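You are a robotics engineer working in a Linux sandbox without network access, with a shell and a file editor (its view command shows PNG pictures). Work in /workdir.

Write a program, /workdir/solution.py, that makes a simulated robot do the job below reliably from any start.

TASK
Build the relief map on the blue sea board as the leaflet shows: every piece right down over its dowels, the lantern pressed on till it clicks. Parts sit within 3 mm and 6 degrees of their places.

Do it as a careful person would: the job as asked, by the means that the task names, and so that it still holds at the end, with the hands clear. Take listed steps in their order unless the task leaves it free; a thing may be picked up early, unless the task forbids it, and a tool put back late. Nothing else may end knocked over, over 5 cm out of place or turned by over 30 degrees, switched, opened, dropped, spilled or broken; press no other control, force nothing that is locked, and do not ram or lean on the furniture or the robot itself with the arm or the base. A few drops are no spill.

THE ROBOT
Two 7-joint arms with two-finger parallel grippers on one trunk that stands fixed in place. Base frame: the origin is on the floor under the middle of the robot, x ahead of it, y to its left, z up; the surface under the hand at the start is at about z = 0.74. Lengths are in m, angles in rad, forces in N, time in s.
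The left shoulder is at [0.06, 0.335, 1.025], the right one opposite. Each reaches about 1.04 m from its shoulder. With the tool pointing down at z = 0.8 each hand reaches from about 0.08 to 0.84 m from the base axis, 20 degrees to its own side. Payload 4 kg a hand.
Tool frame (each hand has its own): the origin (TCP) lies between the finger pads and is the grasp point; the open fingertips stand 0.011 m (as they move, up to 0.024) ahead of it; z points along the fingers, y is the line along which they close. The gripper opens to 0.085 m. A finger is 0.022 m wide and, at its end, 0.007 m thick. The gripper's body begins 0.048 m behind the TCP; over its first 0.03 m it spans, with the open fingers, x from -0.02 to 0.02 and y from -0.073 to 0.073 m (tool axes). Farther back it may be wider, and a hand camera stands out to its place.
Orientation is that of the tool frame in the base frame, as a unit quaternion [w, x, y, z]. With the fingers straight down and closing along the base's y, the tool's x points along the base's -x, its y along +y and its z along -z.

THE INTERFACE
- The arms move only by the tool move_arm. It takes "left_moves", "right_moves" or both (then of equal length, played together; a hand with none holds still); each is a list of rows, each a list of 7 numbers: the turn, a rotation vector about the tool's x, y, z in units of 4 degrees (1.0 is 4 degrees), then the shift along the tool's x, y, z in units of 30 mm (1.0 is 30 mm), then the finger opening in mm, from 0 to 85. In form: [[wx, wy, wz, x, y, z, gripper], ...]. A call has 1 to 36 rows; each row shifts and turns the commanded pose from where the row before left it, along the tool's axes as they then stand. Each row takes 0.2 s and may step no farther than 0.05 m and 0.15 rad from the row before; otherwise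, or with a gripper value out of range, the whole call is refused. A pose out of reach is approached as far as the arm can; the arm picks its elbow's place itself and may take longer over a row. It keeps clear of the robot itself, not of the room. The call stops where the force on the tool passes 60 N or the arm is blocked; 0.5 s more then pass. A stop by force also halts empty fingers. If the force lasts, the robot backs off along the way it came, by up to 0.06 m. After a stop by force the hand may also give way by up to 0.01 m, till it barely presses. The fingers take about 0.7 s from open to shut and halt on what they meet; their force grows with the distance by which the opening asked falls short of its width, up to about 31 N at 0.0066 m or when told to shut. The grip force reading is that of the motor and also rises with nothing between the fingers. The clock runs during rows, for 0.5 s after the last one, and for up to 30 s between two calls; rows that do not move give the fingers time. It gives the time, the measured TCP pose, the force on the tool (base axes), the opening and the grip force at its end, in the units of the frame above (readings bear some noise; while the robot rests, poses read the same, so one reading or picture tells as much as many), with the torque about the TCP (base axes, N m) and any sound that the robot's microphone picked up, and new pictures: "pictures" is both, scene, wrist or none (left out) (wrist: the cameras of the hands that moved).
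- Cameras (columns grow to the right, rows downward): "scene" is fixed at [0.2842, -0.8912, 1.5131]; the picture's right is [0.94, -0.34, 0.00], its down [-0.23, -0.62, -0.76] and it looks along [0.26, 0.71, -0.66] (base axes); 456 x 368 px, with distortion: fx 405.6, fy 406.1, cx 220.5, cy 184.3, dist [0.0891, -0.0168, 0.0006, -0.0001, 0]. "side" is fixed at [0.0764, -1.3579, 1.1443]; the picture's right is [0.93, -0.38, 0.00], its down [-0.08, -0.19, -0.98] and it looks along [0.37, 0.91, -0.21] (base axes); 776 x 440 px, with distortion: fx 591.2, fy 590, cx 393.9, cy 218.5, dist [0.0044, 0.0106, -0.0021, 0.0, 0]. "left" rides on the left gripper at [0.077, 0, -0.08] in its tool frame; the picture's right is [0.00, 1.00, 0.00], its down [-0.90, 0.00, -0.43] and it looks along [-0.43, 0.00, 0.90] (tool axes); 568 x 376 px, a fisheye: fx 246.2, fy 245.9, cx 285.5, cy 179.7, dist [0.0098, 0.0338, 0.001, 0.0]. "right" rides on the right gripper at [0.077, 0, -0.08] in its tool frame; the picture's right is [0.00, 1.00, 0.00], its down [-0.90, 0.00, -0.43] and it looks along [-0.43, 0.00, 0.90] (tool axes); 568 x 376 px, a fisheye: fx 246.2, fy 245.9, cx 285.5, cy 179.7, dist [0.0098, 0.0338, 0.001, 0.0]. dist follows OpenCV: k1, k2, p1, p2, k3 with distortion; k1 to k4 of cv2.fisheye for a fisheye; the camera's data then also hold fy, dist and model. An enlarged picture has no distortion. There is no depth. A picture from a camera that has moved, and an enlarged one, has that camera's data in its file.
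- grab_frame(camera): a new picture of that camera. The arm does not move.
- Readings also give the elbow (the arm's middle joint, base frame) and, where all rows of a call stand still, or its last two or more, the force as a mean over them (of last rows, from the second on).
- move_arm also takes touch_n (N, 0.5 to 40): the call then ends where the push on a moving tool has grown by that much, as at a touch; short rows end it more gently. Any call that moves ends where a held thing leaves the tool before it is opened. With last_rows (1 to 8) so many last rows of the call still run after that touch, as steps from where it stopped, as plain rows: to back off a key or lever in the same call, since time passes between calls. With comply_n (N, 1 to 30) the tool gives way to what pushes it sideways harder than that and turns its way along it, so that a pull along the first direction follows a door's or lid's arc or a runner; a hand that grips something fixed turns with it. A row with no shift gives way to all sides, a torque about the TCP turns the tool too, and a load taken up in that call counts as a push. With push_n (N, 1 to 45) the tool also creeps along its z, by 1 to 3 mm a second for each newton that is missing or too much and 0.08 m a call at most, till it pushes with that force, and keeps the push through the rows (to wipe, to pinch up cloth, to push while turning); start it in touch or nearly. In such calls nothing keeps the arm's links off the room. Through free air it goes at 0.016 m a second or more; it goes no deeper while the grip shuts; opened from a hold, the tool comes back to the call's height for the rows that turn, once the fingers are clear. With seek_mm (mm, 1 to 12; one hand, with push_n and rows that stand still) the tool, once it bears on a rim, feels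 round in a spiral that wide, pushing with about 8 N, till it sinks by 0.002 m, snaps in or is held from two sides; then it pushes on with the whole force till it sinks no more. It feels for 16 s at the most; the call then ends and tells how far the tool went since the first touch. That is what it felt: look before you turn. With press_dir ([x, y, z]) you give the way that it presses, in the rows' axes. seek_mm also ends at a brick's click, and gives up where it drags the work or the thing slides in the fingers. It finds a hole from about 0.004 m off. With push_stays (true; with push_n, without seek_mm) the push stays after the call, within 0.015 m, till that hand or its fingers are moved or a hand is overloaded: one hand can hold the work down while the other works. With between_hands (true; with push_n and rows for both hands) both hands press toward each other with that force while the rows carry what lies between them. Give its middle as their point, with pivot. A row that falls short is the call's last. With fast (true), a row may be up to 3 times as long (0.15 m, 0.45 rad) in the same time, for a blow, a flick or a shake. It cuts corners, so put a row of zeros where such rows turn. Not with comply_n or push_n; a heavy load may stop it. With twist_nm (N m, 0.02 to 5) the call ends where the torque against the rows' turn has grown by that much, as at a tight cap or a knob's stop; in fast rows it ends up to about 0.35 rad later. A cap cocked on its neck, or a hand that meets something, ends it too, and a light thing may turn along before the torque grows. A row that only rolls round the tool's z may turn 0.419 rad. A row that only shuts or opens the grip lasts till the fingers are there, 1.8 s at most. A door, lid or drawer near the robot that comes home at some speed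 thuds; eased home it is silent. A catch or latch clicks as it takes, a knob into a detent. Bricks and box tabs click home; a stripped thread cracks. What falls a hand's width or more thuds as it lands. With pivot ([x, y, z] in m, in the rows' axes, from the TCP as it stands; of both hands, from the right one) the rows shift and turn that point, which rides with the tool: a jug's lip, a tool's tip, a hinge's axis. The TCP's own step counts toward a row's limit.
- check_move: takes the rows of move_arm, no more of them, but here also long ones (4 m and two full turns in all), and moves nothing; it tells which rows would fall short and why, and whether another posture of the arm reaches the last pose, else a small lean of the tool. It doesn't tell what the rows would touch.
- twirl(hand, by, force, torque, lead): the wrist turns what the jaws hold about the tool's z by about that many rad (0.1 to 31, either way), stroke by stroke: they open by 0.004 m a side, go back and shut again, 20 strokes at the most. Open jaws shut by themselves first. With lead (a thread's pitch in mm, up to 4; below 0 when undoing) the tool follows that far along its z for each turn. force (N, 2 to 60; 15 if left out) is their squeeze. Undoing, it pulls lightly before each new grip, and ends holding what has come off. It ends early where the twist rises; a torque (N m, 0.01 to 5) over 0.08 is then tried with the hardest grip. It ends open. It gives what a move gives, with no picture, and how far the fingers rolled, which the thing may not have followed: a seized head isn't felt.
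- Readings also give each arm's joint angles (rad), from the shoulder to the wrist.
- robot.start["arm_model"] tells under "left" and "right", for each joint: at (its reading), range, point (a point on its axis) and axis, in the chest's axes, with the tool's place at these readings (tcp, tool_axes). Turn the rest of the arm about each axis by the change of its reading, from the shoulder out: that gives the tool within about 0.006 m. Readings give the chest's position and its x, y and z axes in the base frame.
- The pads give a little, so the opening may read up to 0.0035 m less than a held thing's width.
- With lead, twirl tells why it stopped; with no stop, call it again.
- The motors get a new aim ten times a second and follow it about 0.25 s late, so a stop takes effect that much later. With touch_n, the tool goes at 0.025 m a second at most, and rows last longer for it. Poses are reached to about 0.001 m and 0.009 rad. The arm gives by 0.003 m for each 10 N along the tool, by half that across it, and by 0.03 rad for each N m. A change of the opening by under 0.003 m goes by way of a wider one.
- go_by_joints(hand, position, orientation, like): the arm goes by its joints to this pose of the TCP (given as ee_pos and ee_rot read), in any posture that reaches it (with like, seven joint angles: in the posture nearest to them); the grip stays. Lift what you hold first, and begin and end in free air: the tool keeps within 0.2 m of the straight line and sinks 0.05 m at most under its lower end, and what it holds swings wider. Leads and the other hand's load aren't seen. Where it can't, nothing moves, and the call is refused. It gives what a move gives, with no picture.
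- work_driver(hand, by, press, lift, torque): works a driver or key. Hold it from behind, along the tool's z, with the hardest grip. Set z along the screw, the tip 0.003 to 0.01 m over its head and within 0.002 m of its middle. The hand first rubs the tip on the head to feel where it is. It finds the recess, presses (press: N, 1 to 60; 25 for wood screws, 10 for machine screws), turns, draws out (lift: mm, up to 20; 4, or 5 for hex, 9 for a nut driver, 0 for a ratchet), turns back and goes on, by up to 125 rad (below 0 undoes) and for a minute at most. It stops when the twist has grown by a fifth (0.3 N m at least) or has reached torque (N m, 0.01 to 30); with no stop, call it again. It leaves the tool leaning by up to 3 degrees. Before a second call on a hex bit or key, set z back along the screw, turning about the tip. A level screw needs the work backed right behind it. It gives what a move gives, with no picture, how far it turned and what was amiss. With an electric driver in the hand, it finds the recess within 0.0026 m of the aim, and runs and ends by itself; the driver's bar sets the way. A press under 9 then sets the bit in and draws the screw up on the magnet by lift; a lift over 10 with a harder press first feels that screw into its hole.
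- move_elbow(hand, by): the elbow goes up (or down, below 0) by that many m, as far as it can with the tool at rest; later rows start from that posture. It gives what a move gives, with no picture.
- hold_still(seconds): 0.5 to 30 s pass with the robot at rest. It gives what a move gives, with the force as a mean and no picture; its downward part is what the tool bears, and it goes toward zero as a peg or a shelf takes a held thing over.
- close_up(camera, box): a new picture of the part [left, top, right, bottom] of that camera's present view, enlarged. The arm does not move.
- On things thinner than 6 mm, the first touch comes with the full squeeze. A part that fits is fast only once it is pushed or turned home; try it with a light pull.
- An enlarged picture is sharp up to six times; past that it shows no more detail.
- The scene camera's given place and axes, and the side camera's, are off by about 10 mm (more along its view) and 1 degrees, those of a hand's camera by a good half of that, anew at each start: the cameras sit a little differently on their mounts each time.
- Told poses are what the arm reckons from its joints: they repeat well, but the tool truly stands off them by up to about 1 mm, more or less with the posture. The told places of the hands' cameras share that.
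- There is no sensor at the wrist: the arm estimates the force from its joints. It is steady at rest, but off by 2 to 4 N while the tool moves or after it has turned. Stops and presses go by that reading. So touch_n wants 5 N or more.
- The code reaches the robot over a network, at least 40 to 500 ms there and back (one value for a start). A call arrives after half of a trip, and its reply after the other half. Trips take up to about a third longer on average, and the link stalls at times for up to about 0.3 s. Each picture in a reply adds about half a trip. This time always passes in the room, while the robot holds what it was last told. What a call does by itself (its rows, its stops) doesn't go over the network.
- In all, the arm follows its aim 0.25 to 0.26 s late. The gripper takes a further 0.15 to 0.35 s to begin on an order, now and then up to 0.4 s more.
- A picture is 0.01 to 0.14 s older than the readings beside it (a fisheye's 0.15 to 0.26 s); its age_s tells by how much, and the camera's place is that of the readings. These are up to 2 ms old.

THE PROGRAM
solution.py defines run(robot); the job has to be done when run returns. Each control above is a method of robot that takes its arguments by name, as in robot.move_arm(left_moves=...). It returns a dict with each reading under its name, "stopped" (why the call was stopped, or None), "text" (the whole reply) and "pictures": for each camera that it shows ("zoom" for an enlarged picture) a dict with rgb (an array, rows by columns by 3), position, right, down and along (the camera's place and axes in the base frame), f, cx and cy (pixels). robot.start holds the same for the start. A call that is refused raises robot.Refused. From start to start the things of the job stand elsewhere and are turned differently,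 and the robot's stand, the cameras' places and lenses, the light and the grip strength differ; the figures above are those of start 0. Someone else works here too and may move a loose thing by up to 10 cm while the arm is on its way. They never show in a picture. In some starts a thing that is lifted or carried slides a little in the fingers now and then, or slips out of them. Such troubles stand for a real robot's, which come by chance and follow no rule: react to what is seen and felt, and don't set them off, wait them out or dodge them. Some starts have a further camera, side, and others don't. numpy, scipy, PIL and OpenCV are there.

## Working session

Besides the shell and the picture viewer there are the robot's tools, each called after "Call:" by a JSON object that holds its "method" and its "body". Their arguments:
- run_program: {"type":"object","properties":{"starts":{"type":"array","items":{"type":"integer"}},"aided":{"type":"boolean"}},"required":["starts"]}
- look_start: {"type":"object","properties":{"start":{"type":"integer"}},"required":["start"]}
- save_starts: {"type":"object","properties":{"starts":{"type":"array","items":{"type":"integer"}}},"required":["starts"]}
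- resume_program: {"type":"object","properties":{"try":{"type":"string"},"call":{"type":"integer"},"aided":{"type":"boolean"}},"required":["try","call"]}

Start 0 reads:
t: 0.0
left_ee_pos: [0.5255, 0.1387, 1.0206]
left_ee_rot: [0.0, 0.001, 1.0, 0.0]
left_wrist_force: [0.0, 0.0, 0.0]
left_torque: [0.0, 0.0, 0.0]
left_grip_width: 0.0853
left_grip_force: 0.1
left_joint angles: [0.0, 0.578, -0.696, 1.283, 0.363, 1.405, 2.471]
left_elbow: [0.2858, 0.3371, 1.38]
right_ee_pos: [0.4432, -0.3145, 1.0773]
right_ee_rot: [0.0, 0.0, 1.0, 0.0]
right_wrist_force: [0.0, 0.0, 0.0]
right_torque: [0.0, 0.0, 0.0]
right_grip_width: 0.0853
right_grip_force: 0.0
right_joint angles: [-0.869, 0.581, -1.534, 1.534, 0.581, 1.581, 2.489]
right_elbow: [0.1969, -0.5101, 1.38]
chest position: [0.0, -0.0001, 1.0248]
chest axes: [[1.0, -0.0004, 0.0], [0.0004, 1.0, 0.0], [0.0, 0.0, 1.0]]
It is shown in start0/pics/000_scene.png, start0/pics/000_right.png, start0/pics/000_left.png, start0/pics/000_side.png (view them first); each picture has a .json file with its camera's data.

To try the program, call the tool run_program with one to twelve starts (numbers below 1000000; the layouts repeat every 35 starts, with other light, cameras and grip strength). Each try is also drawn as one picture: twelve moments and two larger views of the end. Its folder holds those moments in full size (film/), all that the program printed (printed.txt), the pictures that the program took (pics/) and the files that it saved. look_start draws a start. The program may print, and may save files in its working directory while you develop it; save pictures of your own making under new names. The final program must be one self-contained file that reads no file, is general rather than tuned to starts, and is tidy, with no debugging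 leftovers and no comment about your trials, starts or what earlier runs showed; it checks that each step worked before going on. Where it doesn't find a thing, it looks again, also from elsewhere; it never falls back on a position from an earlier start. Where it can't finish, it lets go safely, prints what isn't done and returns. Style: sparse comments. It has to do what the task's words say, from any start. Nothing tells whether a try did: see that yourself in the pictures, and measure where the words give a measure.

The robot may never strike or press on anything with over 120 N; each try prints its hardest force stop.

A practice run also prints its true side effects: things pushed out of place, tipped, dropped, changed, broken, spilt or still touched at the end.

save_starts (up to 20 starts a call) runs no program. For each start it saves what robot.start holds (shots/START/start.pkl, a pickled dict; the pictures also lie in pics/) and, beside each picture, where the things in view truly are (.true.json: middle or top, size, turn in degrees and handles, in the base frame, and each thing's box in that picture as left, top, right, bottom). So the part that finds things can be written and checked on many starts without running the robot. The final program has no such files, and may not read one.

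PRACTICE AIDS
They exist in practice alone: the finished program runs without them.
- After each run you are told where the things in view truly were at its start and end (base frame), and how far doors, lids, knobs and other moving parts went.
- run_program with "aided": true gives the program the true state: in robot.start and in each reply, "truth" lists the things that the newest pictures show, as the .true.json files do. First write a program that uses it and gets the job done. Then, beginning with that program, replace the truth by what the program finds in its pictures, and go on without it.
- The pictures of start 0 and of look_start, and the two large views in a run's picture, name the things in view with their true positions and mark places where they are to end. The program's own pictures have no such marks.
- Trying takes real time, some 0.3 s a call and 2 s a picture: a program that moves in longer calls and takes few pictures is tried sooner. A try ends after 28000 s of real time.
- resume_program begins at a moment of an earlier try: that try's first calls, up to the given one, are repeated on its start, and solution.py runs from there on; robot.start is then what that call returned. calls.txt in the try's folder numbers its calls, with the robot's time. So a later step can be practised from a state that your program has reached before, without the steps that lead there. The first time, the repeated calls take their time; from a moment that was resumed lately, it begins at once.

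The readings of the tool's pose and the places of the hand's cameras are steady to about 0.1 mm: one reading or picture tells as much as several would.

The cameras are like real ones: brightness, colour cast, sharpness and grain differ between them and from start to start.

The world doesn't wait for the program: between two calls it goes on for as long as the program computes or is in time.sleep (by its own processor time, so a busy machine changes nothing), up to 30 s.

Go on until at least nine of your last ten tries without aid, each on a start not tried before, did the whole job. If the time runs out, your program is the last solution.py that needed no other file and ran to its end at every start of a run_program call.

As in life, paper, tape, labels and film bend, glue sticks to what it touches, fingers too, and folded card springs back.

```bash
cd /workdir; ls -laR . | head -50; nproc; free -g; python3 -c "import cv2, numpy, scipy; print(cv2.__version__, numpy.__version__, scipy.__version__)"
```

```text
.:
total 16
drwxr-xr-x  4 agent agent 4096 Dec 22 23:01 .
drwxr-xr-x 22 root  root  4096 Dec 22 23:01 ..
drwxr-xr-x  2 agent agent 4096 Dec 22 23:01 pics
drwxr-xr-x  3 agent agent 4096 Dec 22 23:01 start0

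./pics:
total 8
drwxr-xr-x 2 agent agent 4096 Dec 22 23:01 .
drwxr-xr-x 4 agent agent 4096 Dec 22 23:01 ..

./start0:
total 12
drwxr-xr-x 3 agent agent 4096 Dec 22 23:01 .
drwxr-xr-x 4 agent agent 4096 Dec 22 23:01 ..
drwxr-xr-x 2 agent agent 4096 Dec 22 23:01 pics

./start0/pics:
total 1368
drwxr-xr-x 2 agent agent   4096 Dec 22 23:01 .
drwxr-xr-x 3 agent agent   4096 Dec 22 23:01 ..
-rw-r--r-- 1 agent agent    268 Jan  1  1970 000_left.json
-rw-r--r-- 1 agent agent 299782 Jan  1  1970 000_left.png
-rw-r--r-- 1 agent agent    266 Jan  1  1970 000_right.json
-rw-r--r-- 1 agent agent 291391 Jan  1  1970 000_right.png
-rw-r--r-- 1 agent agent    276 Jan  1  1970 000_scene.json
-rw-r--r-- 1 agent agent 271929 Jan  1  1970 000_scene.png
-rw-r--r-- 1 agent agent    272 Jan  1  1970 000_side.json
-rw-r--r-- 1 agent agent 503574 Jan  1  1970 000_side.png
2
               total        used        free      shared  buff/cache   available
Mem:               3           0           3           0           0           3
Swap:              0           0           0
4.12.0 2.3.5 1.16.1
```

View /workdir/start0/pics/000_scene.png

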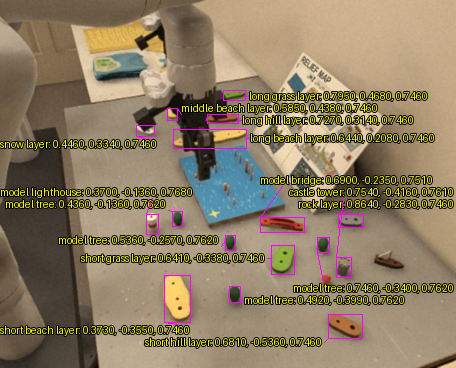

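View /workdir/start0/pics/000_right.png

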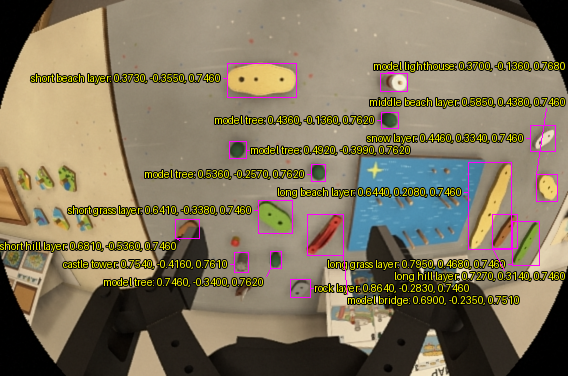

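View /workdir/start0/pics/000_left.png

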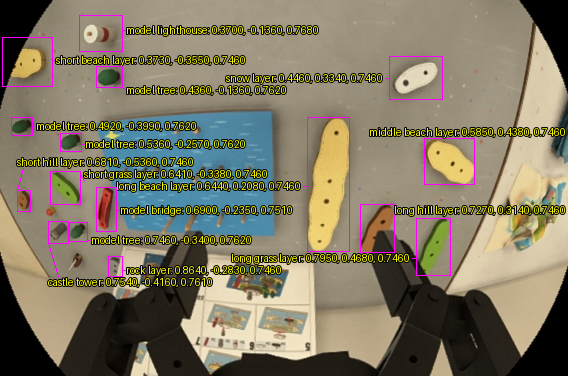

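View /workdir/start0/pics/000_side.png

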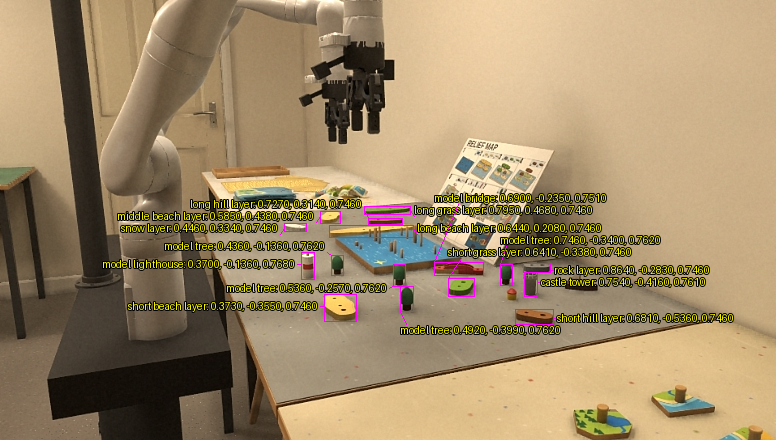

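Call:
{"method": "save_starts", "body": {"starts": [0,1,2,3,4,5,6,7,8,9,10,11,12,13,14,15,16,17,18,19]}}

```text
shots/0: start.pkl, pics/000_scene.true.json, pics/000_right.true.json, pics/000_left.true.json, pics/000_side.true.json
shots/1: start.pkl, pics/000_scene.true.json, pics/000_right.true.json, pics/000_left.true.json, pics/000_side.true.json
shots/2: start.pkl, pics/000_scene.true.json, pics/000_right.true.json, pics/000_left.true.json, pics/000_side.true.json
shots/3: start.pkl, pics/000_scene.true.json, pics/000_right.true.json, pics/000_left.true.json, pics/000_side.true.json
shots/4: start.pkl, pics/000_scene.true.json, pics/000_right.true.json, pics/000_left.true.json, pics/000_side.true.json
shots/5: start.pkl, pics/000_scene.true.json, pics/000_right.true.json, pics/000_left.true.json, pics/000_side.true.json
shots/6: start.pkl, pics/000_scene.true.json, pics/000_right.true.json, pics/000_left.true.json, pics/000_side.true.json
shots/7: start.pkl, pics/000_scene.true.json, pics/000_right.true.json, pics/000_left.true.json, pics/000_side.true.json
shots/8: start.pkl, pics/000_scene.true.json, pics/000_right.true.json, pics/000_left.true.json, pics/000_side.true.json
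shots/9: start.pkl, pics/000_scene.true.json, pics/000_right.true.json, pics/000_left.true.json, pics/000_side.true.json
shots/10: start.pkl, pics/000_scene.true.json, pics/000_right.true.json, pics/000_left.true.json, pics/000_side.true.json
shots/11: start.pkl, pics/000_scene.true.json, pics/000_right.true.json, pics/000_left.true.json, pics/000_side.true.json
shots/12: start.pkl, pics/000_scene.true.json, pics/000_right.true.json, pics/000_left.true.json, pics/000_side.true.json
shots/13: start.pkl, pics/000_scene.true.json, pics/000_right.true.json, pics/000_left.true.json, pics/000_side.true.json
shots/14: start.pkl, pics/000_scene.true.json, pics/000_right.true.json, pics/000_left.true.json, pics/000_side.true.json
shots/15: start.pkl, pics/000_scene.true.json, pics/000_right.true.json, pics/000_left.true.json, pics/000_side.true.json
shots/16: start.pkl, pics/000_scene.true.json, pics/000_right.true.json, pics/000_left.true.json, pics/000_side.true.json
shots/17: start.pkl, pics/000_scene.true.json, pics/000_right.true.json, pics/000_left.true.json, pics/000_side.true.json
shots/18: start.pkl, pics/000_scene.true.json, pics/000_right.true.json, pics/000_left.true.json, pics/000_side.true.json
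shots/19: start.pkl, pics/000_scene.true.json, pics/000_right.true.json, pics/000_left.true.json, pics/000_side.true.json
```

```bash
cd /workdir; cat start0/pics/*.json; ls shots shots/0 shots/0/pics; pip list 2>/dev/null
```

```text
{"position": [0.4489, 0.1394, 1.1005], "right": [0.0006, 1.0, -0.0007], "down": [0.9026, -0.0003, 0.4304], "along": [0.4304, -0.0008, -0.9026], "f": 246.2, "cx": 285.5, "cy": 179.7, "fy": 245.9, "dist": [0.0098, 0.0338, 0.001, 0.0], "model": "fisheye", "age_s": 0.198}{"position": [0.3668, -0.3142, 1.1565], "right": [0.0001, 1.0, -0.0], "down": [0.9029, -0.0001, 0.4301], "along": [0.4301, -0.0001, -0.9029], "f": 246.2, "cx": 285.5, "cy": 179.7, "fy": 245.9, "dist": [0.0098, 0.0338, 0.001, 0.0], "model": "fisheye", "age_s": 0.212}{"position": [0.2842, -0.8912, 1.5131], "right": [0.9388, -0.3444, 0.0], "down": [-0.2258, -0.6155, -0.7551], "along": [0.26, 0.7089, -0.6556], "f": 405.6, "cx": 220.5, "cy": 184.3, "fy": 406.1, "dist": [0.0891, -0.0168, 0.0006, -0.0001, 0], "model": "radial", "age_s": 0.137}{"position": [0.0764, -1.3579, 1.1443], "right": [0.927, -0.375, 0.0], "down": [-0.0788, -0.1947, -0.9777], "along": [0.3666, 0.9063, -0.2101], "f": 591.2, "cx": 393.9, "cy": 218.5, "fy": 590.0, "dist": [0.0044, 0.0106, -0.0021, 0.0, 0], "model": "radial", "age_s": 0.121}shots:
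0
1
10
11
12
13
14
15
16
17
18
19
2
3
4
5
6
7
8
9

shots/0:
pics
start.pkl

shots/0/pics:
000_left.json
000_left.png
000_left.true.json
000_right.json
000_right.png
000_right.true.json
000_scene.json
000_scene.png
000_scene.true.json
000_side.json
000_side.png
000_side.true.json
```

```bash
cd /workdir; cat shots/0/pics/000_scene.true.json; echo; python3 -c "
import pickle
d=pickle.load(open('shots/0/start.pkl','rb'))
for k,v in d.items():
    if k=='pictures':
        for c,p in v.items(): print(c,{kk:(vv if kk!='rgb' else vv.shape) for kk,vv in p.items()})
    else: print(k, v)
"; python3 -m pip list 2>/dev/null; which gcc g++ cc
```

```text
{"time_s": 0.0, "things": [{"name": "long beach layer", "centre": [0.644, 0.208, 0.746], "size": [0.252, 0.057, 0.012], "yaw": 177.0, "tilt": 0, "foot_top_z": [0.74, 0.752], "box": [173, 129, 246, 148]}, {"name": "middle beach layer", "centre": [0.585, 0.438, 0.746], "size": [0.132, 0.055, 0.012], "yaw": 63.0, "tilt": 0, "foot_top_z": [0.74, 0.752], "box": [167, 108, 177, 120]}, {"name": "short beach layer", "centre": [0.373, -0.355, 0.746], "size": [0.112, 0.054, 0.012], "yaw": 88.0, "tilt": 0, "foot_top_z": [0.74, 0.752], "box": [164, 275, 190, 322]}, {"name": "long grass layer", "centre": [0.795, 0.468, 0.746], "size": [0.164, 0.049, 0.012], "yaw": 179.0, "tilt": 0, "foot_top_z": [0.74, 0.752], "box": [223, 90, 245, 100]}, {"name": "short grass layer", "centre": [0.641, -0.338, 0.746], "size": [0.083, 0.044, 0.012], "yaw": -136.0, "tilt": 0, "foot_top_z": [0.74, 0.752], "box": [271, 245, 294, 274]}, {"name": "rock layer", "centre": [0.864, -0.283, 0.746], "size": [0.059, 0.035, 0.012], "yaw": 156.0, "tilt": 0, "foot_top_z": [0.74, 0.752], "box": [338, 214, 363, 227]}, {"name": "long hill layer", "centre": [0.727, 0.314, 0.746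], "size": [0.108, 0.041, 0.012], "yaw": -14.0, "tilt": 0, "foot_top_z": [0.74, 0.752], "box": [207, 114, 238, 123]}, {"name": "short hill layer", "centre": [0.681, -0.536, 0.746], "size": [0.064, 0.034, 0.012], "yaw": 134.0, "tilt": 0, "foot_top_z": [0.74, 0.752], "box": [328, 314, 362, 338]}, {"name": "snow layer", "centre": [0.446, 0.334, 0.746], "size": [0.078, 0.034, 0.012], "yaw": 121.0, "tilt": 0, "foot_top_z": [0.74, 0.752], "box": [136, 125, 154, 136]}, {"name": "model tree", "centre": [0.746, -0.34, 0.762], "size": [0.025, 0.025, 0.044], "yaw": -118.0, "tilt": 0, "foot_top_z": [0.74, 0.784], "box": [317, 237, 329, 252]}, {"name": "model tree", "centre": [0.436, -0.136, 0.762], "size": [0.025, 0.025, 0.044], "yaw": -172.0, "tilt": 0, "foot_top_z": [0.74, 0.784], "box": [172, 211, 182, 226]}, {"name": "model tree", "centre": [0.536, -0.257, 0.762], "size": [0.025, 0.025, 0.044], "yaw": 169.0, "tilt": 0, "foot_top_z": [0.74, 0.784], "box": [225, 235, 235, 250]}, {"name": "model tree", "centre": [0.492, -0.399, 0.762], "size": [0.025, 0.025, 0.044], "yaw": -3.0, "tilt": 0, "foot_top_z": [0.74, 0.784], "box": [229, 286, 240, 302]}, {"name": "castle tower", "centre": [0.754, -0.416, 0.761], "size": [0.027, 0.027, 0.042], "yaw": -34.0, "tilt": 0, "foot_top_z": [0.74, 0.782], "box": [336, 257, 351, 277]}, {"name": "model lighthouse", "centre": [0.37, -0.136, 0.768], "size": [0.026, 0.026, 0.057], "yaw": 30.0, "tilt": 0, "foot_top_z": [0.74, 0.797], "box": [146, 214, 158, 234]}, {"name": "model bridge", "centre": [0.69, -0.235, 0.751], "size": [0.11, 0.02, 0.022], "yaw": -31.0, "tilt": 0, "foot_top_z": [0.74, 0.762], "box": [260, 217, 304, 232]}]}
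stopped None
text t: 0.0
left_ee_pos: [0.5255, 0.1387, 1.0206]
left_ee_rot: [0.0, 0.001, 1.0, 0.0]
left_wrist_force: [0.0, 0.0, 0.0]
left_torque: [0.0, 0.0, 0.0]
left_grip_width: 0.0853
left_grip_force: 0.1
left_joint angles: [0.0, 0.578, -0.696, 1.283, 0.363, 1.405, 2.471]
left_elbow: [0.2858, 0.3371, 1.38]
right_ee_pos: [0.4432, -0.3145, 1.0773]
right_ee_rot: [0.0, 0.0, 1.0, 0.0]
right_wrist_force: [0.0, 0.0, 0.0]
right_torque: [0.0, 0.0, 0.0]
right_grip_width: 0.0853
right_grip_force: 0.0
right_joint angles: [-0.869, 0.581, -1.534, 1.534, 0.581, 1.581, 2.489]
right_elbow: [0.1969, -0.5101, 1.38]
chest position: [0.0, -0.0001, 1.0248]
chest axes: [[1.0, -0.0004, 0.0], [0.0004, 1.0, 0.0], [0.0, 0.0, 1.0]]
t 0.0
left_ee_pos [0.5255, 0.1387, 1.0206]
left_ee_rot [0.0, 0.001, 1.0, 0.0]
left_wrist_force [0.0, 0.0, 0.0]
left_torque [0.0, 0.0, 0.0]
left_grip_width 0.0853
left_grip_force 0.1
left_joint angles [0.0, 0.578, -0.696, 1.283, 0.363, 1.405, 2.471]
left_elbow [0.2858, 0.3371, 1.38]
right_ee_pos [0.4432, -0.3145, 1.0773]
right_ee_rot [0.0, 0.0, 1.0, 0.0]
right_wrist_force [0.0, 0.0, 0.0]
right_torque [0.0, 0.0, 0.0]
right_grip_width 0.0853
right_grip_force 0.0
right_joint angles [-0.869, 0.581, -1.534, 1.534, 0.581, 1.581, 2.489]
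right_elbow [0.1969, -0.5101, 1.38]
chest position [0.0, -0.0001, 1.0248]
chest axes [[1.0, -0.0004, 0.0], [0.0004, 1.0, 0.0], [0.0, 0.0, 1.0]]
scene {'position': array([ 0.2842, -0.8912,  1.5131]), 'right': array([ 0.9388, -0.3444,  0.    ]), 'down': array([-0.2258, -0.6155, -0.7551]), 'along': array([ 0.26  ,  0.7089, -0.6556]), 'f': 405.6, 'cx': 220.5, 'cy': 184.3, 'fy': 406.1, 'dist': array([ 0.0891, -0.0168,  0.0006, -0.0001,  0.    ]), 'model': 'radial', 'age_s': 0.137, 'rgb': (368, 456, 3)}
right {'position': array([ 0.3668, -0.3142,  1.1565]), 'right': array([ 1.e-04,  1.e+00, -0.e+00]), 'down': array([ 9.029e-01, -1.000e-04,  4.301e-01]), 'along': array([ 4.301e-01, -1.000e-04, -9.029e-01]), 'f': 246.2, 'cx': 285.5, 'cy': 179.7, 'fy': 245.9, 'dist': array([0.0098, 0.0338, 0.001 , 0.    ]), 'model': 'fisheye', 'age_s': 0.212, 'rgb': (376, 568, 3)}
left {'position': array([0.4489, 0.1394, 1.1005]), 'right': array([ 6.e-04,  1.e+00, -7.e-04]), 'down': array([ 9.026e-01, -3.000e-04,  4.304e-01]), 'along': array([ 4.304e-01, -8.000e-04, -9.026e-01]), 'f': 246.2, 'cx': 285.5, 'cy': 179.7, 'fy': 245.9, 'dist': array([0.0098, 0.0338, 0.001 , 0.    ]), 'model': 'fisheye', 'age_s': 0.198, 'rgb': (376, 568, 3)}
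side {'position': array([ 0.0764, -1.3579,  1.1443]), 'right': array([ 0.927, -0.375,  0.   ]), 'down': array([-0.0788, -0.1947, -0.9777]), 'along': array([ 0.3666,  0.9063, -0.2101]), 'f': 591.2, 'cx': 393.9, 'cy': 218.5, 'fy': 590.0, 'dist': array([ 0.0044,  0.0106, -0.0021,  0.    ,  0.    ]), 'model': 'radial', 'age_s': 0.121, 'rgb': (440, 776, 3)}
arm_model {'left': {'at': [-0.00087, 0.57735, -0.69569, 1.28334, 0.36285, 1.40551, 2.47069], 'range': [[-3.05433, 3.05433], [-2.19911, 2.19911], [-3.05433, 3.05433], [0.03491, 2.53073], [-3.05433, 3.05433], [-2.04204, 2.04204], [-3.05433, 3.05433]], 'point': [[0.06, 0.33, -0.1284], [0.06, 0.3354, 0.0], [0.1748, 0.3418, 0.1763], [0.2862, 0.337, 0.3548], [0.4437, 0.2042, 0.3228], [0.5254, 0.139, 0.3054], [0.5254, 0.1389, 0.138]], 'axis': [[0.0, 0.0, -1.0], [-0.0008, 1.0, 0.0], [0.5458, 0.0005, 0.8379], [0.5364, 0.7681, -0.3498], [0.7721, -0.6139, -0.1641], [0.6224, 0.7827, 0.0003], [0.0006, -0.0001, -1.0]], 'slides': [False, False, False, False, False, False, False], 'tcp': [0.5255, 0.1389, -0.0041], 'tool_axes': [[-1.0, 0.0009, -0.0006], [0.0009, 1.0, -0.0001], [0.0006, -0.0001, -1.0]]}, 'right': {'at': [-0.86848, 0.58119, -1.53502, 1.53502, 0.58085, 1.58074, 2.48866], 'range': [[-3.05433, 3.05433], [-2.19911, 2.19911], [-3.05433, 3.05433], [0.03491, 2.53073], [-3.05433, 3.05433], [-2.04204, 2.04204], [-3.05433, 3.05433]], 'point': [[0.06, -0.33, -0.1284], [0.0559, -0.3335, 0.0], [0.1257, -0.4258, 0.1758], [0.197, -0.5097, 0.3552], [0.3593, -0.3789, 0.3608], [0.4434, -0.3144, 0.3619], [0.4433, -0.3143, 0.1944]], 'axis': [[0.0, 0.0, 1.0], [0.7633, 0.646, 0.0], [-0.3547, 0.4191, -0.8358], [-0.5122, 0.6607, 0.5487], [-0.7944, -0.6074, -0.0103], [-0.6074, 0.7944, 0.0], [-0.0003, -0.0003, 1.0]], 'slides': [False, False, False, False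, False, False, False], 'tcp': [0.4433, -0.3142, 0.0524], 'tool_axes': [[-1.0, 0.0002, -0.0003], [0.0002, 1.0, 0.0003], [0.0003, 0.0003, -1.0]]}}which: no gcc in (/usr/local/sbin:/usr/local/bin:/usr/sbin:/usr/bin:/sbin:/bin)
which: no g++ in (/usr/local/sbin:/usr/local/bin:/usr/sbin:/usr/bin:/sbin:/bin)
which: no cc in (/usr/local/sbin:/usr/local/bin:/usr/sbin:/usr/bin:/sbin:/bin)
```

Call:
{"method": "save_starts", "body": {"starts": [20,21,22,23,24,25,26,27,28,29,30,31,32,33,34]}}

```text
shots/20: start.pkl, pics/000_scene.true.json, pics/000_right.true.json, pics/000_left.true.json, pics/000_side.true.json
shots/21: start.pkl, pics/000_scene.true.json, pics/000_right.true.json, pics/000_left.true.json, pics/000_side.true.json
shots/22: start.pkl, pics/000_scene.true.json, pics/000_right.true.json, pics/000_left.true.json, pics/000_side.true.json
shots/23: start.pkl, pics/000_scene.true.json, pics/000_right.true.json, pics/000_left.true.json, pics/000_side.true.json
shots/24: start.pkl, pics/000_scene.true.json, pics/000_right.true.json, pics/000_left.true.json, pics/000_side.true.json
shots/25: start.pkl, pics/000_scene.true.json, pics/000_right.true.json, pics/000_left.true.json, pics/000_side.true.json
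shots/26: start.pkl, pics/000_scene.true.json, pics/000_right.true.json, pics/000_left.true.json, pics/000_side.true.json
shots/27: start.pkl, pics/000_scene.true.json, pics/000_right.true.json, pics/000_left.true.json, pics/000_side.true.json
shots/28: start.pkl, pics/000_scene.true.json, pics/000_right.true.json, pics/000_left.true.json, pics/000_side.true.json
shots/29: start.pkl, pics/000_scene.true.json, pics/000_right.true.json, pics/000_left.true.json, pics/000_side.true.json
shots/30: start.pkl, pics/000_scene.true.json, pics/000_right.true.json, pics/000_left.true.json, pics/000_side.true.json
shots/31: start.pkl, pics/000_scene.true.json, pics/000_right.true.json, pics/000_left.true.json, pics/000_side.true.json
shots/32: start.pkl, pics/000_scene.true.json, pics/000_right.true.json, pics/000_left.true.json, pics/000_side.true.json
shots/33: start.pkl, pics/000_scene.true.json, pics/000_right.true.json, pics/000_left.true.json, pics/000_side.true.json
shots/34: start.pkl, pics/000_scene.true.json, pics/000_right.true.json, pics/000_left.true.json, pics/000_side.true.json
```

```bash
cd /workdir; mkdir -p dev v; cat > dev/ov.py <<'E'
import pickle, json, numpy as np, cv2, glob
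for s in range(35):
    d=pickle.load(open(f'shots/{s}/start.pkl','rb'))
    T={}
    for f in glob.glob(f'shots/{s}/pics/*.true.json'):
        for t in json.load(open(f))['things']:
            T[(t['name'],tuple(t['centre']))]=t
    print(s, list(d['pictures']), d['left_ee_pos'], d['right_ee_pos'], len(T))
    if s<6:
        for k in sorted(T): print('    ',k, T[k]['size'],T[k]['yaw'],T[k]['foot_top_z'], [x for x in T[k] if x not in ('name','centre','size','yaw','tilt','foot_top_z','box')])
E
python3 dev/ov.py; python3 - <<'E'
import pickle, numpy as np, cv2
for b in range(3):
    ims=[]
    for s in range(b*12,min(35,b*12+12)):
        d=pickle.load(open(f'/workdir/shots/{s}/start.pkl','rb'))
        im=cv2.resize(d['pictures']['scene']['rgb'][...,::-1],(456,368)).copy()
        cv2.putText(im,str(s)+' '+str(d['pictures']['scene']['rgb'].shape[:2]),(5,20),0,0.6,(0,255,255),2)
        ims.append(im)
    while len(ims)<12: ims.append(ims[0]*0)
    cv2.imwrite(f'/workdir/v/scenes{b}.png',np.vstack([np.hstack(ims[i*4:i*4+4]) for i in range(3)]))
E
```

```text
0 ['scene', 'right', 'left', 'side'] [0.5255, 0.1387, 1.0206] [0.4432, -0.3145, 1.0773] 16
     ('castle tower', (0.754, -0.416, 0.761)) [0.027, 0.027, 0.042] -34.0 [0.74, 0.782] []
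     ('long beach layer', (0.644, 0.208, 0.746)) [0.252, 0.057, 0.012] 177.0 [0.74, 0.752] []
     ('long grass layer', (0.795, 0.468, 0.746)) [0.164, 0.049, 0.012] 179.0 [0.74, 0.752] []
     ('long hill layer', (0.727, 0.314, 0.746)) [0.108, 0.041, 0.012] -14.0 [0.74, 0.752] []
     ('middle beach layer', (0.585, 0.438, 0.746)) [0.132, 0.055, 0.012] 63.0 [0.74, 0.752] []
     ('model bridge', (0.69, -0.235, 0.751)) [0.11, 0.02, 0.022] -31.0 [0.74, 0.762] []
     ('model lighthouse', (0.37, -0.136, 0.768)) [0.026, 0.026, 0.057] 30.0 [0.74, 0.797] []
     ('model tree', (0.436, -0.136, 0.762)) [0.025, 0.025, 0.044] -172.0 [0.74, 0.784] []
     ('model tree', (0.492, -0.399, 0.762)) [0.025, 0.025, 0.044] -3.0 [0.74, 0.784] []
     ('model tree', (0.536, -0.257, 0.762)) [0.025, 0.025, 0.044] 169.0 [0.74, 0.784] []
     ('model tree', (0.746, -0.34, 0.762)) [0.025, 0.025, 0.044] -118.0 [0.74, 0.784] []
     ('rock layer', (0.864, -0.283, 0.746)) [0.059, 0.035, 0.012] 156.0 [0.74, 0.752] []
     ('short beach layer', (0.373, -0.355, 0.746)) [0.112, 0.054, 0.012] 88.0 [0.74, 0.752] []
     ('short grass layer', (0.641, -0.338, 0.746)) [0.083, 0.044, 0.012] -136.0 [0.74, 0.752] []
     ('short hill layer', (0.681, -0.536, 0.746)) [0.064, 0.034, 0.012] 134.0 [0.74, 0.752] []
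     ('snow layer', (0.446, 0.334, 0.746)) [0.078, 0.034, 0.012] 121.0 [0.74, 0.752] []
1 ['scene', 'right', 'left', 'side'] [0.4523, 0.3021, 1.0274] [0.5023, -0.2064, 1.0082] 16
     ('castle tower', (0.689, -0.333, 0.761)) [0.027, 0.027, 0.042] -38.0 [0.74, 0.782] []
     ('long beach layer', (0.628, 0.379, 0.746)) [0.252, 0.057, 0.012] -178.0 [0.74, 0.752] []
     ('long grass layer', (0.632, 0.499, 0.746)) [0.164, 0.049, 0.012] -9.0 [0.74, 0.752] []
     ('long hill layer', (0.857, 0.537, 0.746)) [0.108, 0.041, 0.012] -137.0 [0.74, 0.752] []
     ('middle beach layer', (0.47, 0.564, 0.746)) [0.132, 0.055, 0.012] 89.0 [0.74, 0.752] []
     ('model bridge', (0.824, -0.075, 0.751)) [0.11, 0.02, 0.022] -176.0 [0.74, 0.762] []
     ('model lighthouse', (0.637, -0.218, 0.768)) [0.026, 0.026, 0.057] 92.0 [0.74, 0.797] []
     ('model tree', (0.492, -0.1, 0.762)) [0.025, 0.025, 0.044] -37.0 [0.74, 0.784] []
     ('model tree', (0.69, -0.255, 0.762)) [0.025, 0.025, 0.044] 47.0 [0.74, 0.784] []
     ('model tree', (0.708, -0.028, 0.762)) [0.025, 0.025, 0.044] -25.0 [0.74, 0.784] []
     ('model tree', (0.856, -0.255, 0.762)) [0.025, 0.025, 0.044] -117.0 [0.74, 0.784] []
     ('rock layer', (0.574, -0.22, 0.746)) [0.059, 0.035, 0.012] 150.0 [0.74, 0.752] []
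     ('short beach layer', (0.41, 0.18, 0.746)) [0.112, 0.054, 0.012] 49.0 [0.74, 0.752] []
     ('short grass layer', (0.551, -0.129, 0.746)) [0.083, 0.044, 0.012] -83.0 [0.74, 0.752] []
     ('short hill layer', (0.391, 0.067, 0.746)) [0.064, 0.034, 0.012] -163.0 [0.74, 0.752] []
     ('snow layer', (0.379, 0.296, 0.746)) [0.078, 0.034, 0.012] -146.0 [0.74, 0.752] []
2 ['scene', 'right', 'left', 'side'] [0.4463, 0.1111, 1.0818] [0.4709, -0.2717, 1.0531] 16
     ('castle tower', (0.71, -0.243, 0.761)) [0.027, 0.027, 0.042] 140.0 [0.74, 0.782] []
     ('long beach layer', (0.44, 0.31, 0.746)) [0.252, 0.057, 0.012] -70.0 [0.74, 0.752] []
     ('long grass layer', (0.663, 0.511, 0.746)) [0.164, 0.049, 0.012] 170.0 [0.74, 0.752] []
     ('long hill layer', (0.923, 0.38, 0.746)) [0.108, 0.041, 0.012] -130.0 [0.74, 0.752] []
     ('middle beach layer', (0.648, 0.386, 0.746)) [0.132, 0.055, 0.012] 2.0 [0.74, 0.752] []
     ('model bridge', (0.803, -0.311, 0.751)) [0.11, 0.02, 0.022] -71.0 [0.74, 0.762] []
     ('model lighthouse', (0.836, -0.456, 0.768)) [0.026, 0.026, 0.057] -50.0 [0.74, 0.797] []
     ('model tree', (0.455, -0.3, 0.762)) [0.025, 0.025, 0.044] 82.0 [0.74, 0.784] []
     ('model tree', (0.515, -0.357, 0.762)) [0.025, 0.025, 0.044] -43.0 [0.74, 0.784] []
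     ('model tree', (0.517, -0.219, 0.762)) [0.025, 0.025, 0.044] -176.0 [0.74, 0.784] []
     ('model tree', (0.684, -0.46, 0.762)) [0.025, 0.025, 0.044] 35.0 [0.74, 0.784] []
     ('rock layer', (0.625, -0.374, 0.746)) [0.059, 0.035, 0.012] -91.0 [0.74, 0.752] []
     ('short beach layer', (0.614, -0.199, 0.746)) [0.112, 0.054, 0.012] 179.0 [0.74, 0.752] []
     ('short grass layer', (0.437, -0.039, 0.746)) [0.083, 0.044, 0.012] -127.0 [0.74, 0.752] []
     ('short hill layer', (0.706, -0.365, 0.746)) [0.064, 0.034, 0.012] 127.0 [0.74, 0.752] []
     ('snow layer', (0.657, 0.221, 0.746)) [0.078, 0.034, 0.012] -15.0 [0.74, 0.752] []
3 ['scene', 'right', 'left', 'side'] [0.5011, 0.2097, 1.0027] [0.492, -0.2299, 0.9921] 16
     ('castle tower', (0.66, -0.497, 0.761)) [0.027, 0.027, 0.042] -132.0 [0.74, 0.782] []
     ('long beach layer', (0.63, 0.243, 0.746)) [0.252, 0.057, 0.012] 177.0 [0.74, 0.752] []
     ('long grass layer', (0.78, 0.348, 0.746)) [0.164, 0.049, 0.012] -2.0 [0.74, 0.752] []
     ('long hill layer', (0.875, 0.432, 0.746)) [0.108, 0.041, 0.012] 177.0 [0.74, 0.752] []
     ('middle beach layer', (0.508, 0.394, 0.746)) [0.132, 0.055, 0.012] 85.0 [0.74, 0.752] []
     ('model bridge', (0.775, -0.191, 0.751)) [0.11, 0.02, 0.022] 136.0 [0.74, 0.762] []
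     ('model lighthouse', (0.815, -0.443, 0.768)) [0.026, 0.026, 0.057] 98.0 [0.74, 0.797] []
     ('model tree', (0.464, -0.376, 0.762)) [0.025, 0.025, 0.044] -114.0 [0.74, 0.784] []
     ('model tree', (0.561, -0.188, 0.762)) [0.025, 0.025, 0.044] 86.0 [0.74, 0.784] []
     ('model tree', (0.682, -0.243, 0.762)) [0.025, 0.025, 0.044] 82.0 [0.74, 0.784] []
     ('model tree', (0.84, -0.305, 0.762)) [0.025, 0.025, 0.044] 128.0 [0.74, 0.784] []
     ('rock layer', (0.68, -0.388, 0.746)) [0.059, 0.035, 0.012] -61.0 [0.74, 0.752] []
     ('short beach layer', (0.456, -0.256, 0.746)) [0.112, 0.054, 0.012] 120.0 [0.74, 0.752] []
     ('short grass layer', (0.602, -0.276, 0.746)) [0.083, 0.044, 0.012] -57.0 [0.74, 0.752] []
     ('short hill layer', (0.479, 0.03, 0.746)) [0.064, 0.034, 0.012] 92.0 [0.74, 0.752] []
     ('snow layer', (0.635, 0.462, 0.746)) [0.078, 0.034, 0.012] -176.0 [0.74, 0.752] []
4 ['scene', 'right', 'left', 'side'] [0.4453, 0.1152, 1.0604] [0.5008, -0.2116, 1.026] 16
     ('castle tower', (0.606, -0.165, 0.761)) [0.027, 0.027, 0.042] -53.0 [0.74, 0.782] []
     ('long beach layer', (0.623, 0.273, 0.746)) [0.252, 0.057, 0.012] -178.0 [0.74, 0.752] []
     ('long grass layer', (0.716, 0.37, 0.746)) [0.164, 0.049, 0.012] -14.0 [0.74, 0.752] []
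     ('long hill layer', (0.839, 0.513, 0.746)) [0.108, 0.041, 0.012] 2.0 [0.74, 0.752] []
     ('middle beach layer', (0.6, 0.525, 0.746)) [0.132, 0.055, 0.012] -107.0 [0.74, 0.752] []
     ('model bridge', (0.454, -0.032, 0.751)) [0.11, 0.02, 0.022] -97.0 [0.74, 0.762] []
     ('model lighthouse', (0.772, -0.433, 0.768)) [0.026, 0.026, 0.057] 154.0 [0.74, 0.797] []
     ('model tree', (0.442, -0.149, 0.762)) [0.025, 0.025, 0.044] 85.0 [0.74, 0.784] []
     ('model tree', (0.557, -0.431, 0.762)) [0.025, 0.025, 0.044] 171.0 [0.74, 0.784] []
     ('model tree', (0.58, -0.379, 0.762)) [0.025, 0.025, 0.044] 21.0 [0.74, 0.784] []
     ('model tree', (0.686, -0.197, 0.762)) [0.025, 0.025, 0.044] -159.0 [0.74, 0.784] []
     ('rock layer', (0.9, -0.3, 0.746)) [0.059, 0.035, 0.012] 6.0 [0.74, 0.752] []
     ('short beach layer', (0.812, -0.196, 0.746)) [0.112, 0.054, 0.012] 165.0 [0.74, 0.752] []
     ('short grass layer', (0.469, -0.243, 0.746)) [0.083, 0.044, 0.012] 3.0 [0.74, 0.752] []
     ('short hill layer', (0.606, -0.268, 0.746)) [0.064, 0.034, 0.012] 176.0 [0.74, 0.752] []
     ('snow layer', (0.572, 0.379, 0.746)) [0.078, 0.034, 0.012] -62.0 [0.74, 0.752] []
5 ['scene', 'right', 'left', 'side'] [0.4563, 0.2951, 1.0379] [0.5136, -0.1785, 0.9925] 16
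     ('castle tower', (0.421, -0.059, 0.761)) [0.027, 0.027, 0.042] -152.0 [0.74, 0.782] []
     ('long beach layer', (0.597, 0.328, 0.746)) [0.252, 0.057, 0.012] -1.0 [0.74, 0.752] []
     ('long grass layer', (0.857, 0.433, 0.746)) [0.164, 0.049, 0.012] 180.0 [0.74, 0.752] []
     ('long hill layer', (0.684, 0.493, 0.746)) [0.108, 0.041, 0.012] -160.0 [0.74, 0.752] []
     ('middle beach layer', (0.768, 0.595, 0.746)) [0.132, 0.055, 0.012] -4.0 [0.74, 0.752] []
     ('model bridge', (0.858, -0.13, 0.751)) [0.11, 0.02, 0.022] 160.0 [0.74, 0.762] []
     ('model lighthouse', (0.671, -0.421, 0.768)) [0.026, 0.026, 0.057] 171.0 [0.74, 0.797] []
     ('model tree', (0.367, -0.261, 0.762)) [0.025, 0.025, 0.044] -154.0 [0.74, 0.784] []
     ('model tree', (0.592, -0.146, 0.762)) [0.025, 0.025, 0.044] -18.0 [0.74, 0.784] []
     ('model tree', (0.597, -0.251, 0.762)) [0.025, 0.025, 0.044] 86.0 [0.74, 0.784] []
     ('model tree', (0.653, -0.221, 0.762)) [0.025, 0.025, 0.044] -50.0 [0.74, 0.784] []
     ('rock layer', (0.786, -0.292, 0.746)) [0.059, 0.035, 0.012] 67.0 [0.74, 0.752] []
     ('short beach layer', (0.529, -0.083, 0.746)) [0.112, 0.054, 0.012] -175.0 [0.74, 0.752] []
     ('short grass layer', (0.67, -0.138, 0.746)) [0.083, 0.044, 0.012] 124.0 [0.74, 0.752] []
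     ('short hill layer', (0.624, -0.318, 0.746)) [0.064, 0.034, 0.012] -148.0 [0.74, 0.752] []
     ('snow layer', (0.466, 0.45, 0.746)) [0.078, 0.034, 0.012] 96.0 [0.74, 0.752] []
6 ['scene', 'right', 'left', 'side'] [0.4298, 0.164, 1.0729] [0.4974, -0.2194, 1.0348] 16
7 ['scene', 'right', 'left', 'side'] [0.4404, 0.1343, 1.0888] [0.4652, -0.2815, 1.0164] 16
8 ['scene', 'right', 'left', 'side'] [0.4451, 0.3121, 1.0804] [0.5174, -0.1643, 1.0365] 16
9 ['scene', 'right', 'left', 'side'] [0.4521, 0.0841, 1.0883] [0.4122, -0.3547, 1.088] 16
10 ['scene', 'right', 'left', 'side'] [0.5274, 0.3768, 0.9993] [0.3737, -0.043, 1.0517] 16
11 ['scene', 'right', 'left', 'side'] [0.4533, 0.0763, 1.0892] [0.4806, -0.3314, 1.0416] 16
12 ['scene', 'right', 'left', 'side'] [0.4819, 0.2517, 1.026] [0.4993, -0.2156, 1.0475] 16
13 ['scene', 'right', 'left', 'side'] [0.4348, 0.1496, 1.0578] [0.4823, -0.2508, 1.0519] 16
14 ['scene', 'right', 'left', 'side'] [0.5288, 0.1243, 0.9947] [0.5154, -0.3579, 1.0157] 16
15 ['scene', 'right', 'left', 'side'] [0.4528, 0.0795, 1.0729] [0.503, -0.3748, 0.9966] 16
16 ['scene', 'right', 'left', 'side'] [0.5241, 0.147, 0.9998] [0.504, -0.2034, 1.0537] 16
17 ['scene', 'right', 'left', 'side'] [0.4391, 0.1378, 1.0553] [0.5579, -0.3555, 0.9873] 16
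18 ['scene', 'right', 'left', 'side'] [0.4643, 0.2822, 1.0711] [0.5357, -0.0878, 1.0011] 16
19 ['scene', 'right', 'left', 'side'] [0.4819, 0.2499, 1.0804] [0.499, -0.2152, 1.0087] 16
20 ['scene', 'right', 'left', 'side'] [0.5048, 0.2035, 1.0049] [0.4343, -0.1502, 1.06] 16
21 ['scene', 'right', 'left', 'side'] [0.4899, 0.2347, 0.9937] [0.4818, -0.2516, 1.0178] 16
22 ['scene', 'right', 'left', 'side'] [0.4673, 0.2769, 1.052] [0.5196, -0.1602, 1.0386] 16
23 ['scene', 'right', 'left', 'side'] [0.4908, 0.2331, 1.0298] [0.4756, -0.2629, 1.0591] 16
24 ['scene', 'right', 'left', 'side'] [0.4168, 0.1947, 1.0838] [0.4369, -0.1434, 1.0819] 16
25 ['scene', 'right', 'left', 'side'] [0.4938, 0.2264, 1.0113] [0.5053, -0.2004, 1.0533] 16
26 ['scene', 'right', 'left', 'side'] [0.5323, 0.1109, 1.0202] [0.4158, -0.3507, 1.0853] 16
27 ['scene', 'right', 'left', 'side'] [0.4382, 0.14, 1.062] [0.469, -0.2755, 1.0193] 16
28 ['scene', 'right', 'left', 'side'] [0.5245, 0.2651, 1.02] [0.4333, -0.1539, 1.0843] 16
29 ['scene', 'right', 'left', 'side'] [0.5322, 0.11, 1.0255] [0.5167, -0.3554, 1.0232] 16
30 ['scene', 'right', 'left', 'side'] [0.4418, 0.1271, 1.0578] [0.4983, -0.2188, 0.9874] 16
31 ['scene', 'right', 'left', 'side'] [0.4354, 0.1473, 1.0575] [0.4871, -0.3169, 1.0559] 16
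32 ['scene', 'right', 'left', 'side'] [0.4368, 0.1425, 1.0921] [0.413, -0.2025, 1.08] 16
33 ['scene', 'right', 'left', 'side'] [0.488, 0.2395, 0.995] [0.499, -0.2149, 0.9851] 16
34 ['scene', 'right', 'left', 'side'] [0.4136, 0.2013, 1.0908] [0.5208, -0.1531, 0.9825] 16
```

View /workdir/v/scenes0.png

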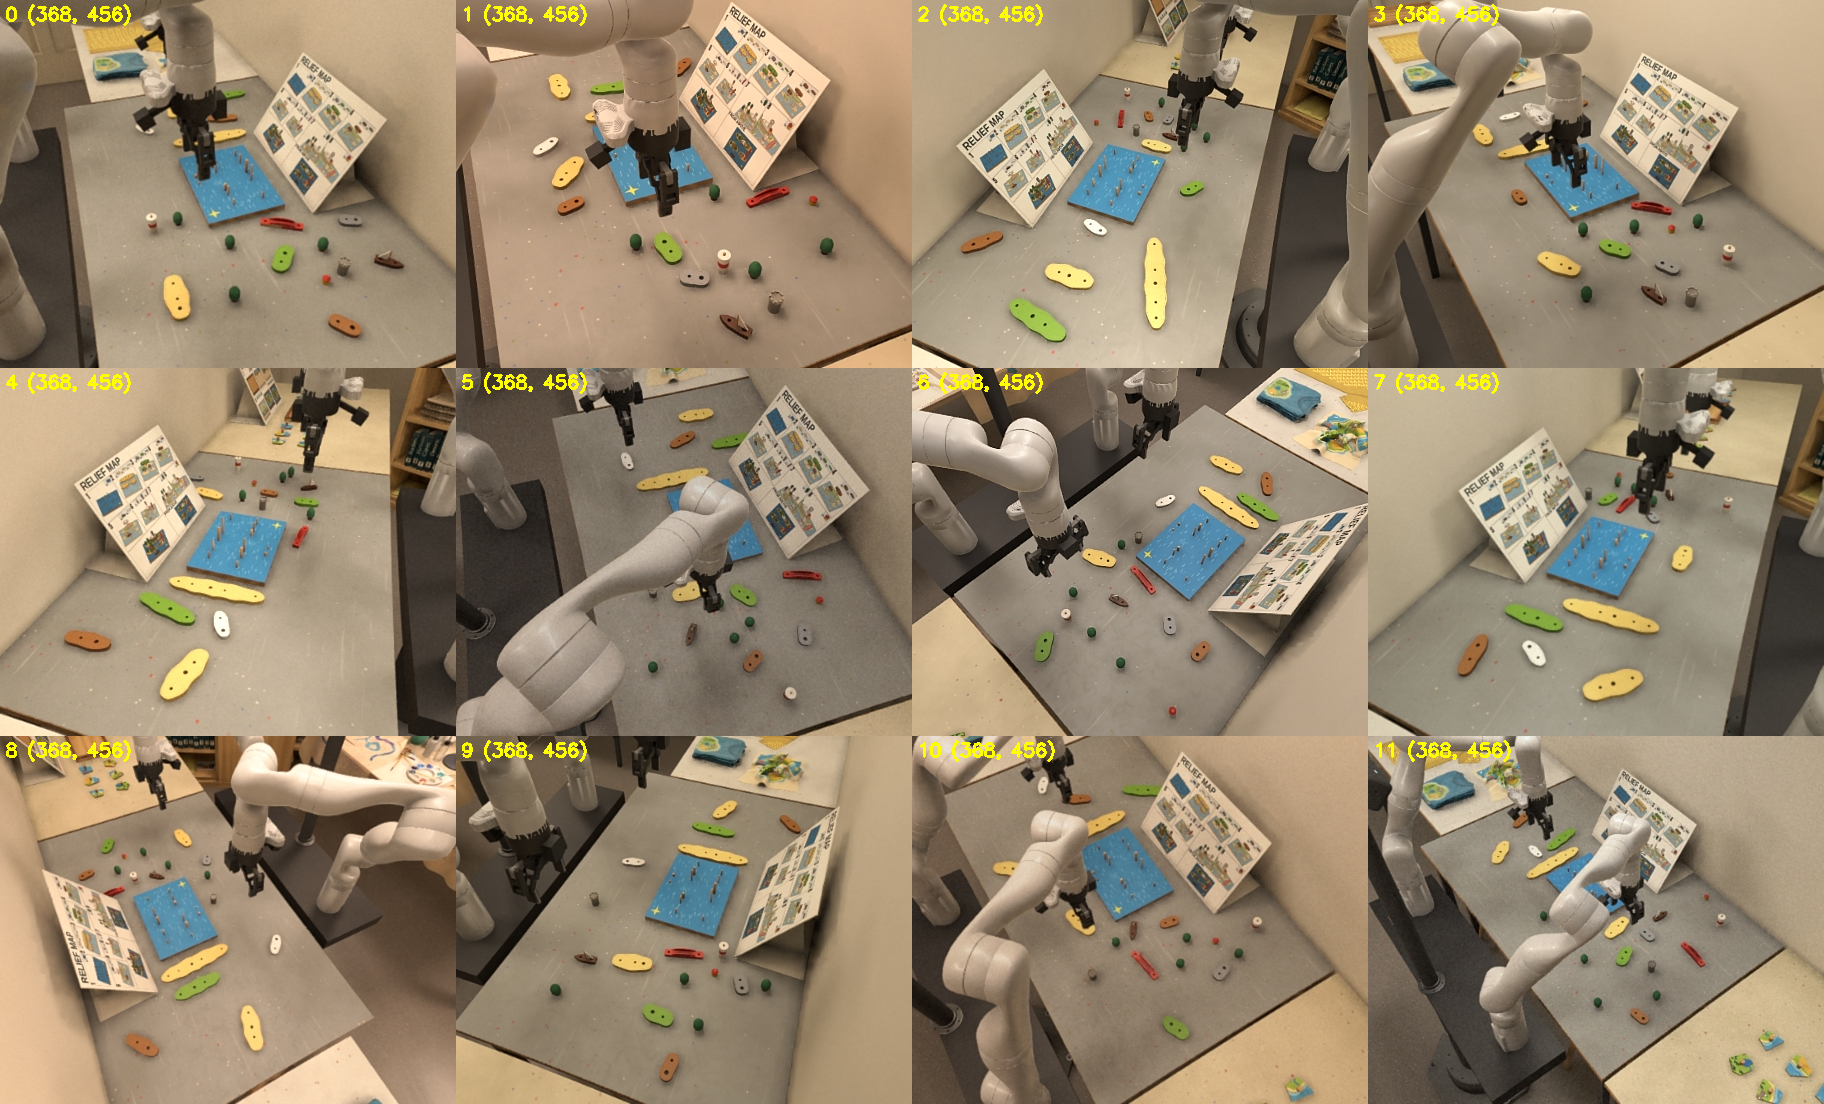

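```bash
cd /workdir; cat > dev/base.py <<'E'
import numpy as np, cv2, pickle
from scipy.spatial.transform import Rotation as Rot

def quatR(q): return Rot.from_quat([q[1], q[2], q[3], q[0]]).as_matrix()
def down(yaw=0.0, pitch=0.0):
    return Rot.from_euler('z', yaw).as_matrix() @ Rot.from_euler('y', -pitch).as_matrix() @ np.diag([-1.0, 1, -1])

class Arm:
    def __init__(s, robot):
        s.robot = robot; s.last = robot.start
        s.grip = {'left': 85, 'right': 85}
    def pose(s, h):
        return np.array(s.last[h + '_ee_pos']), quatR(s.last[h + '_ee_rot'])
    def rows(s, h, p1, R1, grip=None, step=0.045, n=None):
        p0, R0 = s.pose(h)
        g = s.grip[h] if grip is None else grip
        rv = Rot.from_matrix(R0.T @ R1).as_rotvec()
        n = n or max(1, int(np.ceil(max(np.linalg.norm(p1 - p0) / step, np.linalg.norm(rv) / 0.14))))
        out = []; R = R0
        for i in range(n):
            d = R.T @ (np.array(p1) - p0) / n
            out.append(list(rv / n / np.radians(4)) + list(d / 0.03) + [g])
            R = R @ Rot.from_rotvec(rv / n).as_matrix()
        s.grip[h] = g
        return [[float(x) for x in r] for r in out]
    def go(s, h, p, R, grip=None, step=0.045, n=None, **kw):
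        p = np.array(p, float)
        s.last = s.robot.move_arm(**{h + '_moves': s.rows(h, p, R, grip, step, n)}, **kw)
        q, Q = s.pose(h)
        print(h, 'err mm', np.round((q - p) * 1000, 1), 'deg', np.round(np.degrees(Rot.from_matrix(Q @ R.T).as_rotvec()), 2), s.last['stopped'], 't', s.last['t'])
        return s.last
E
cat dev/base.py > solution.py; cat >> solution.py <<'E'

def run(robot):
    A = Arm(robot)
    log = {}
    print(robot.start.get('truth'))
    A.go('left', [0.45, 0.40, 1.05], down())
    # camera toward the leaflet
    A.go('right', [0.60, -0.02, 1.08], down(0, np.radians(15)))
    r = robot.grab_frame(camera='right'); print(r['text'])
    log['a'] = r['pictures']
    for i, box in enumerate([[190, 90, 380, 216], [190, 180, 380, 306]]):
        r = robot.close_up(camera='right', box=box); log['z%d' % i] = r['pictures']
        print(r['text']); print({k: (v if k != 'rgb' else v.shape) for k, v in r['pictures']['zoom'].items()})
    A.go('right', [0.62, -0.02, 0.93], down(0, 0))
    r = robot.grab_frame(camera='right'); log['b'] = r['pictures']
    r = robot.close_up(camera='right', box=[140, 70, 430, 260]); log['zb'] = r['pictures']
    r = robot.close_up(camera='side', box=[440, 130, 570, 260]); log['zs'] = r['pictures']
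    pickle.dump(log, open('log.pkl', 'wb'))
E
```

```text
(no output)
```

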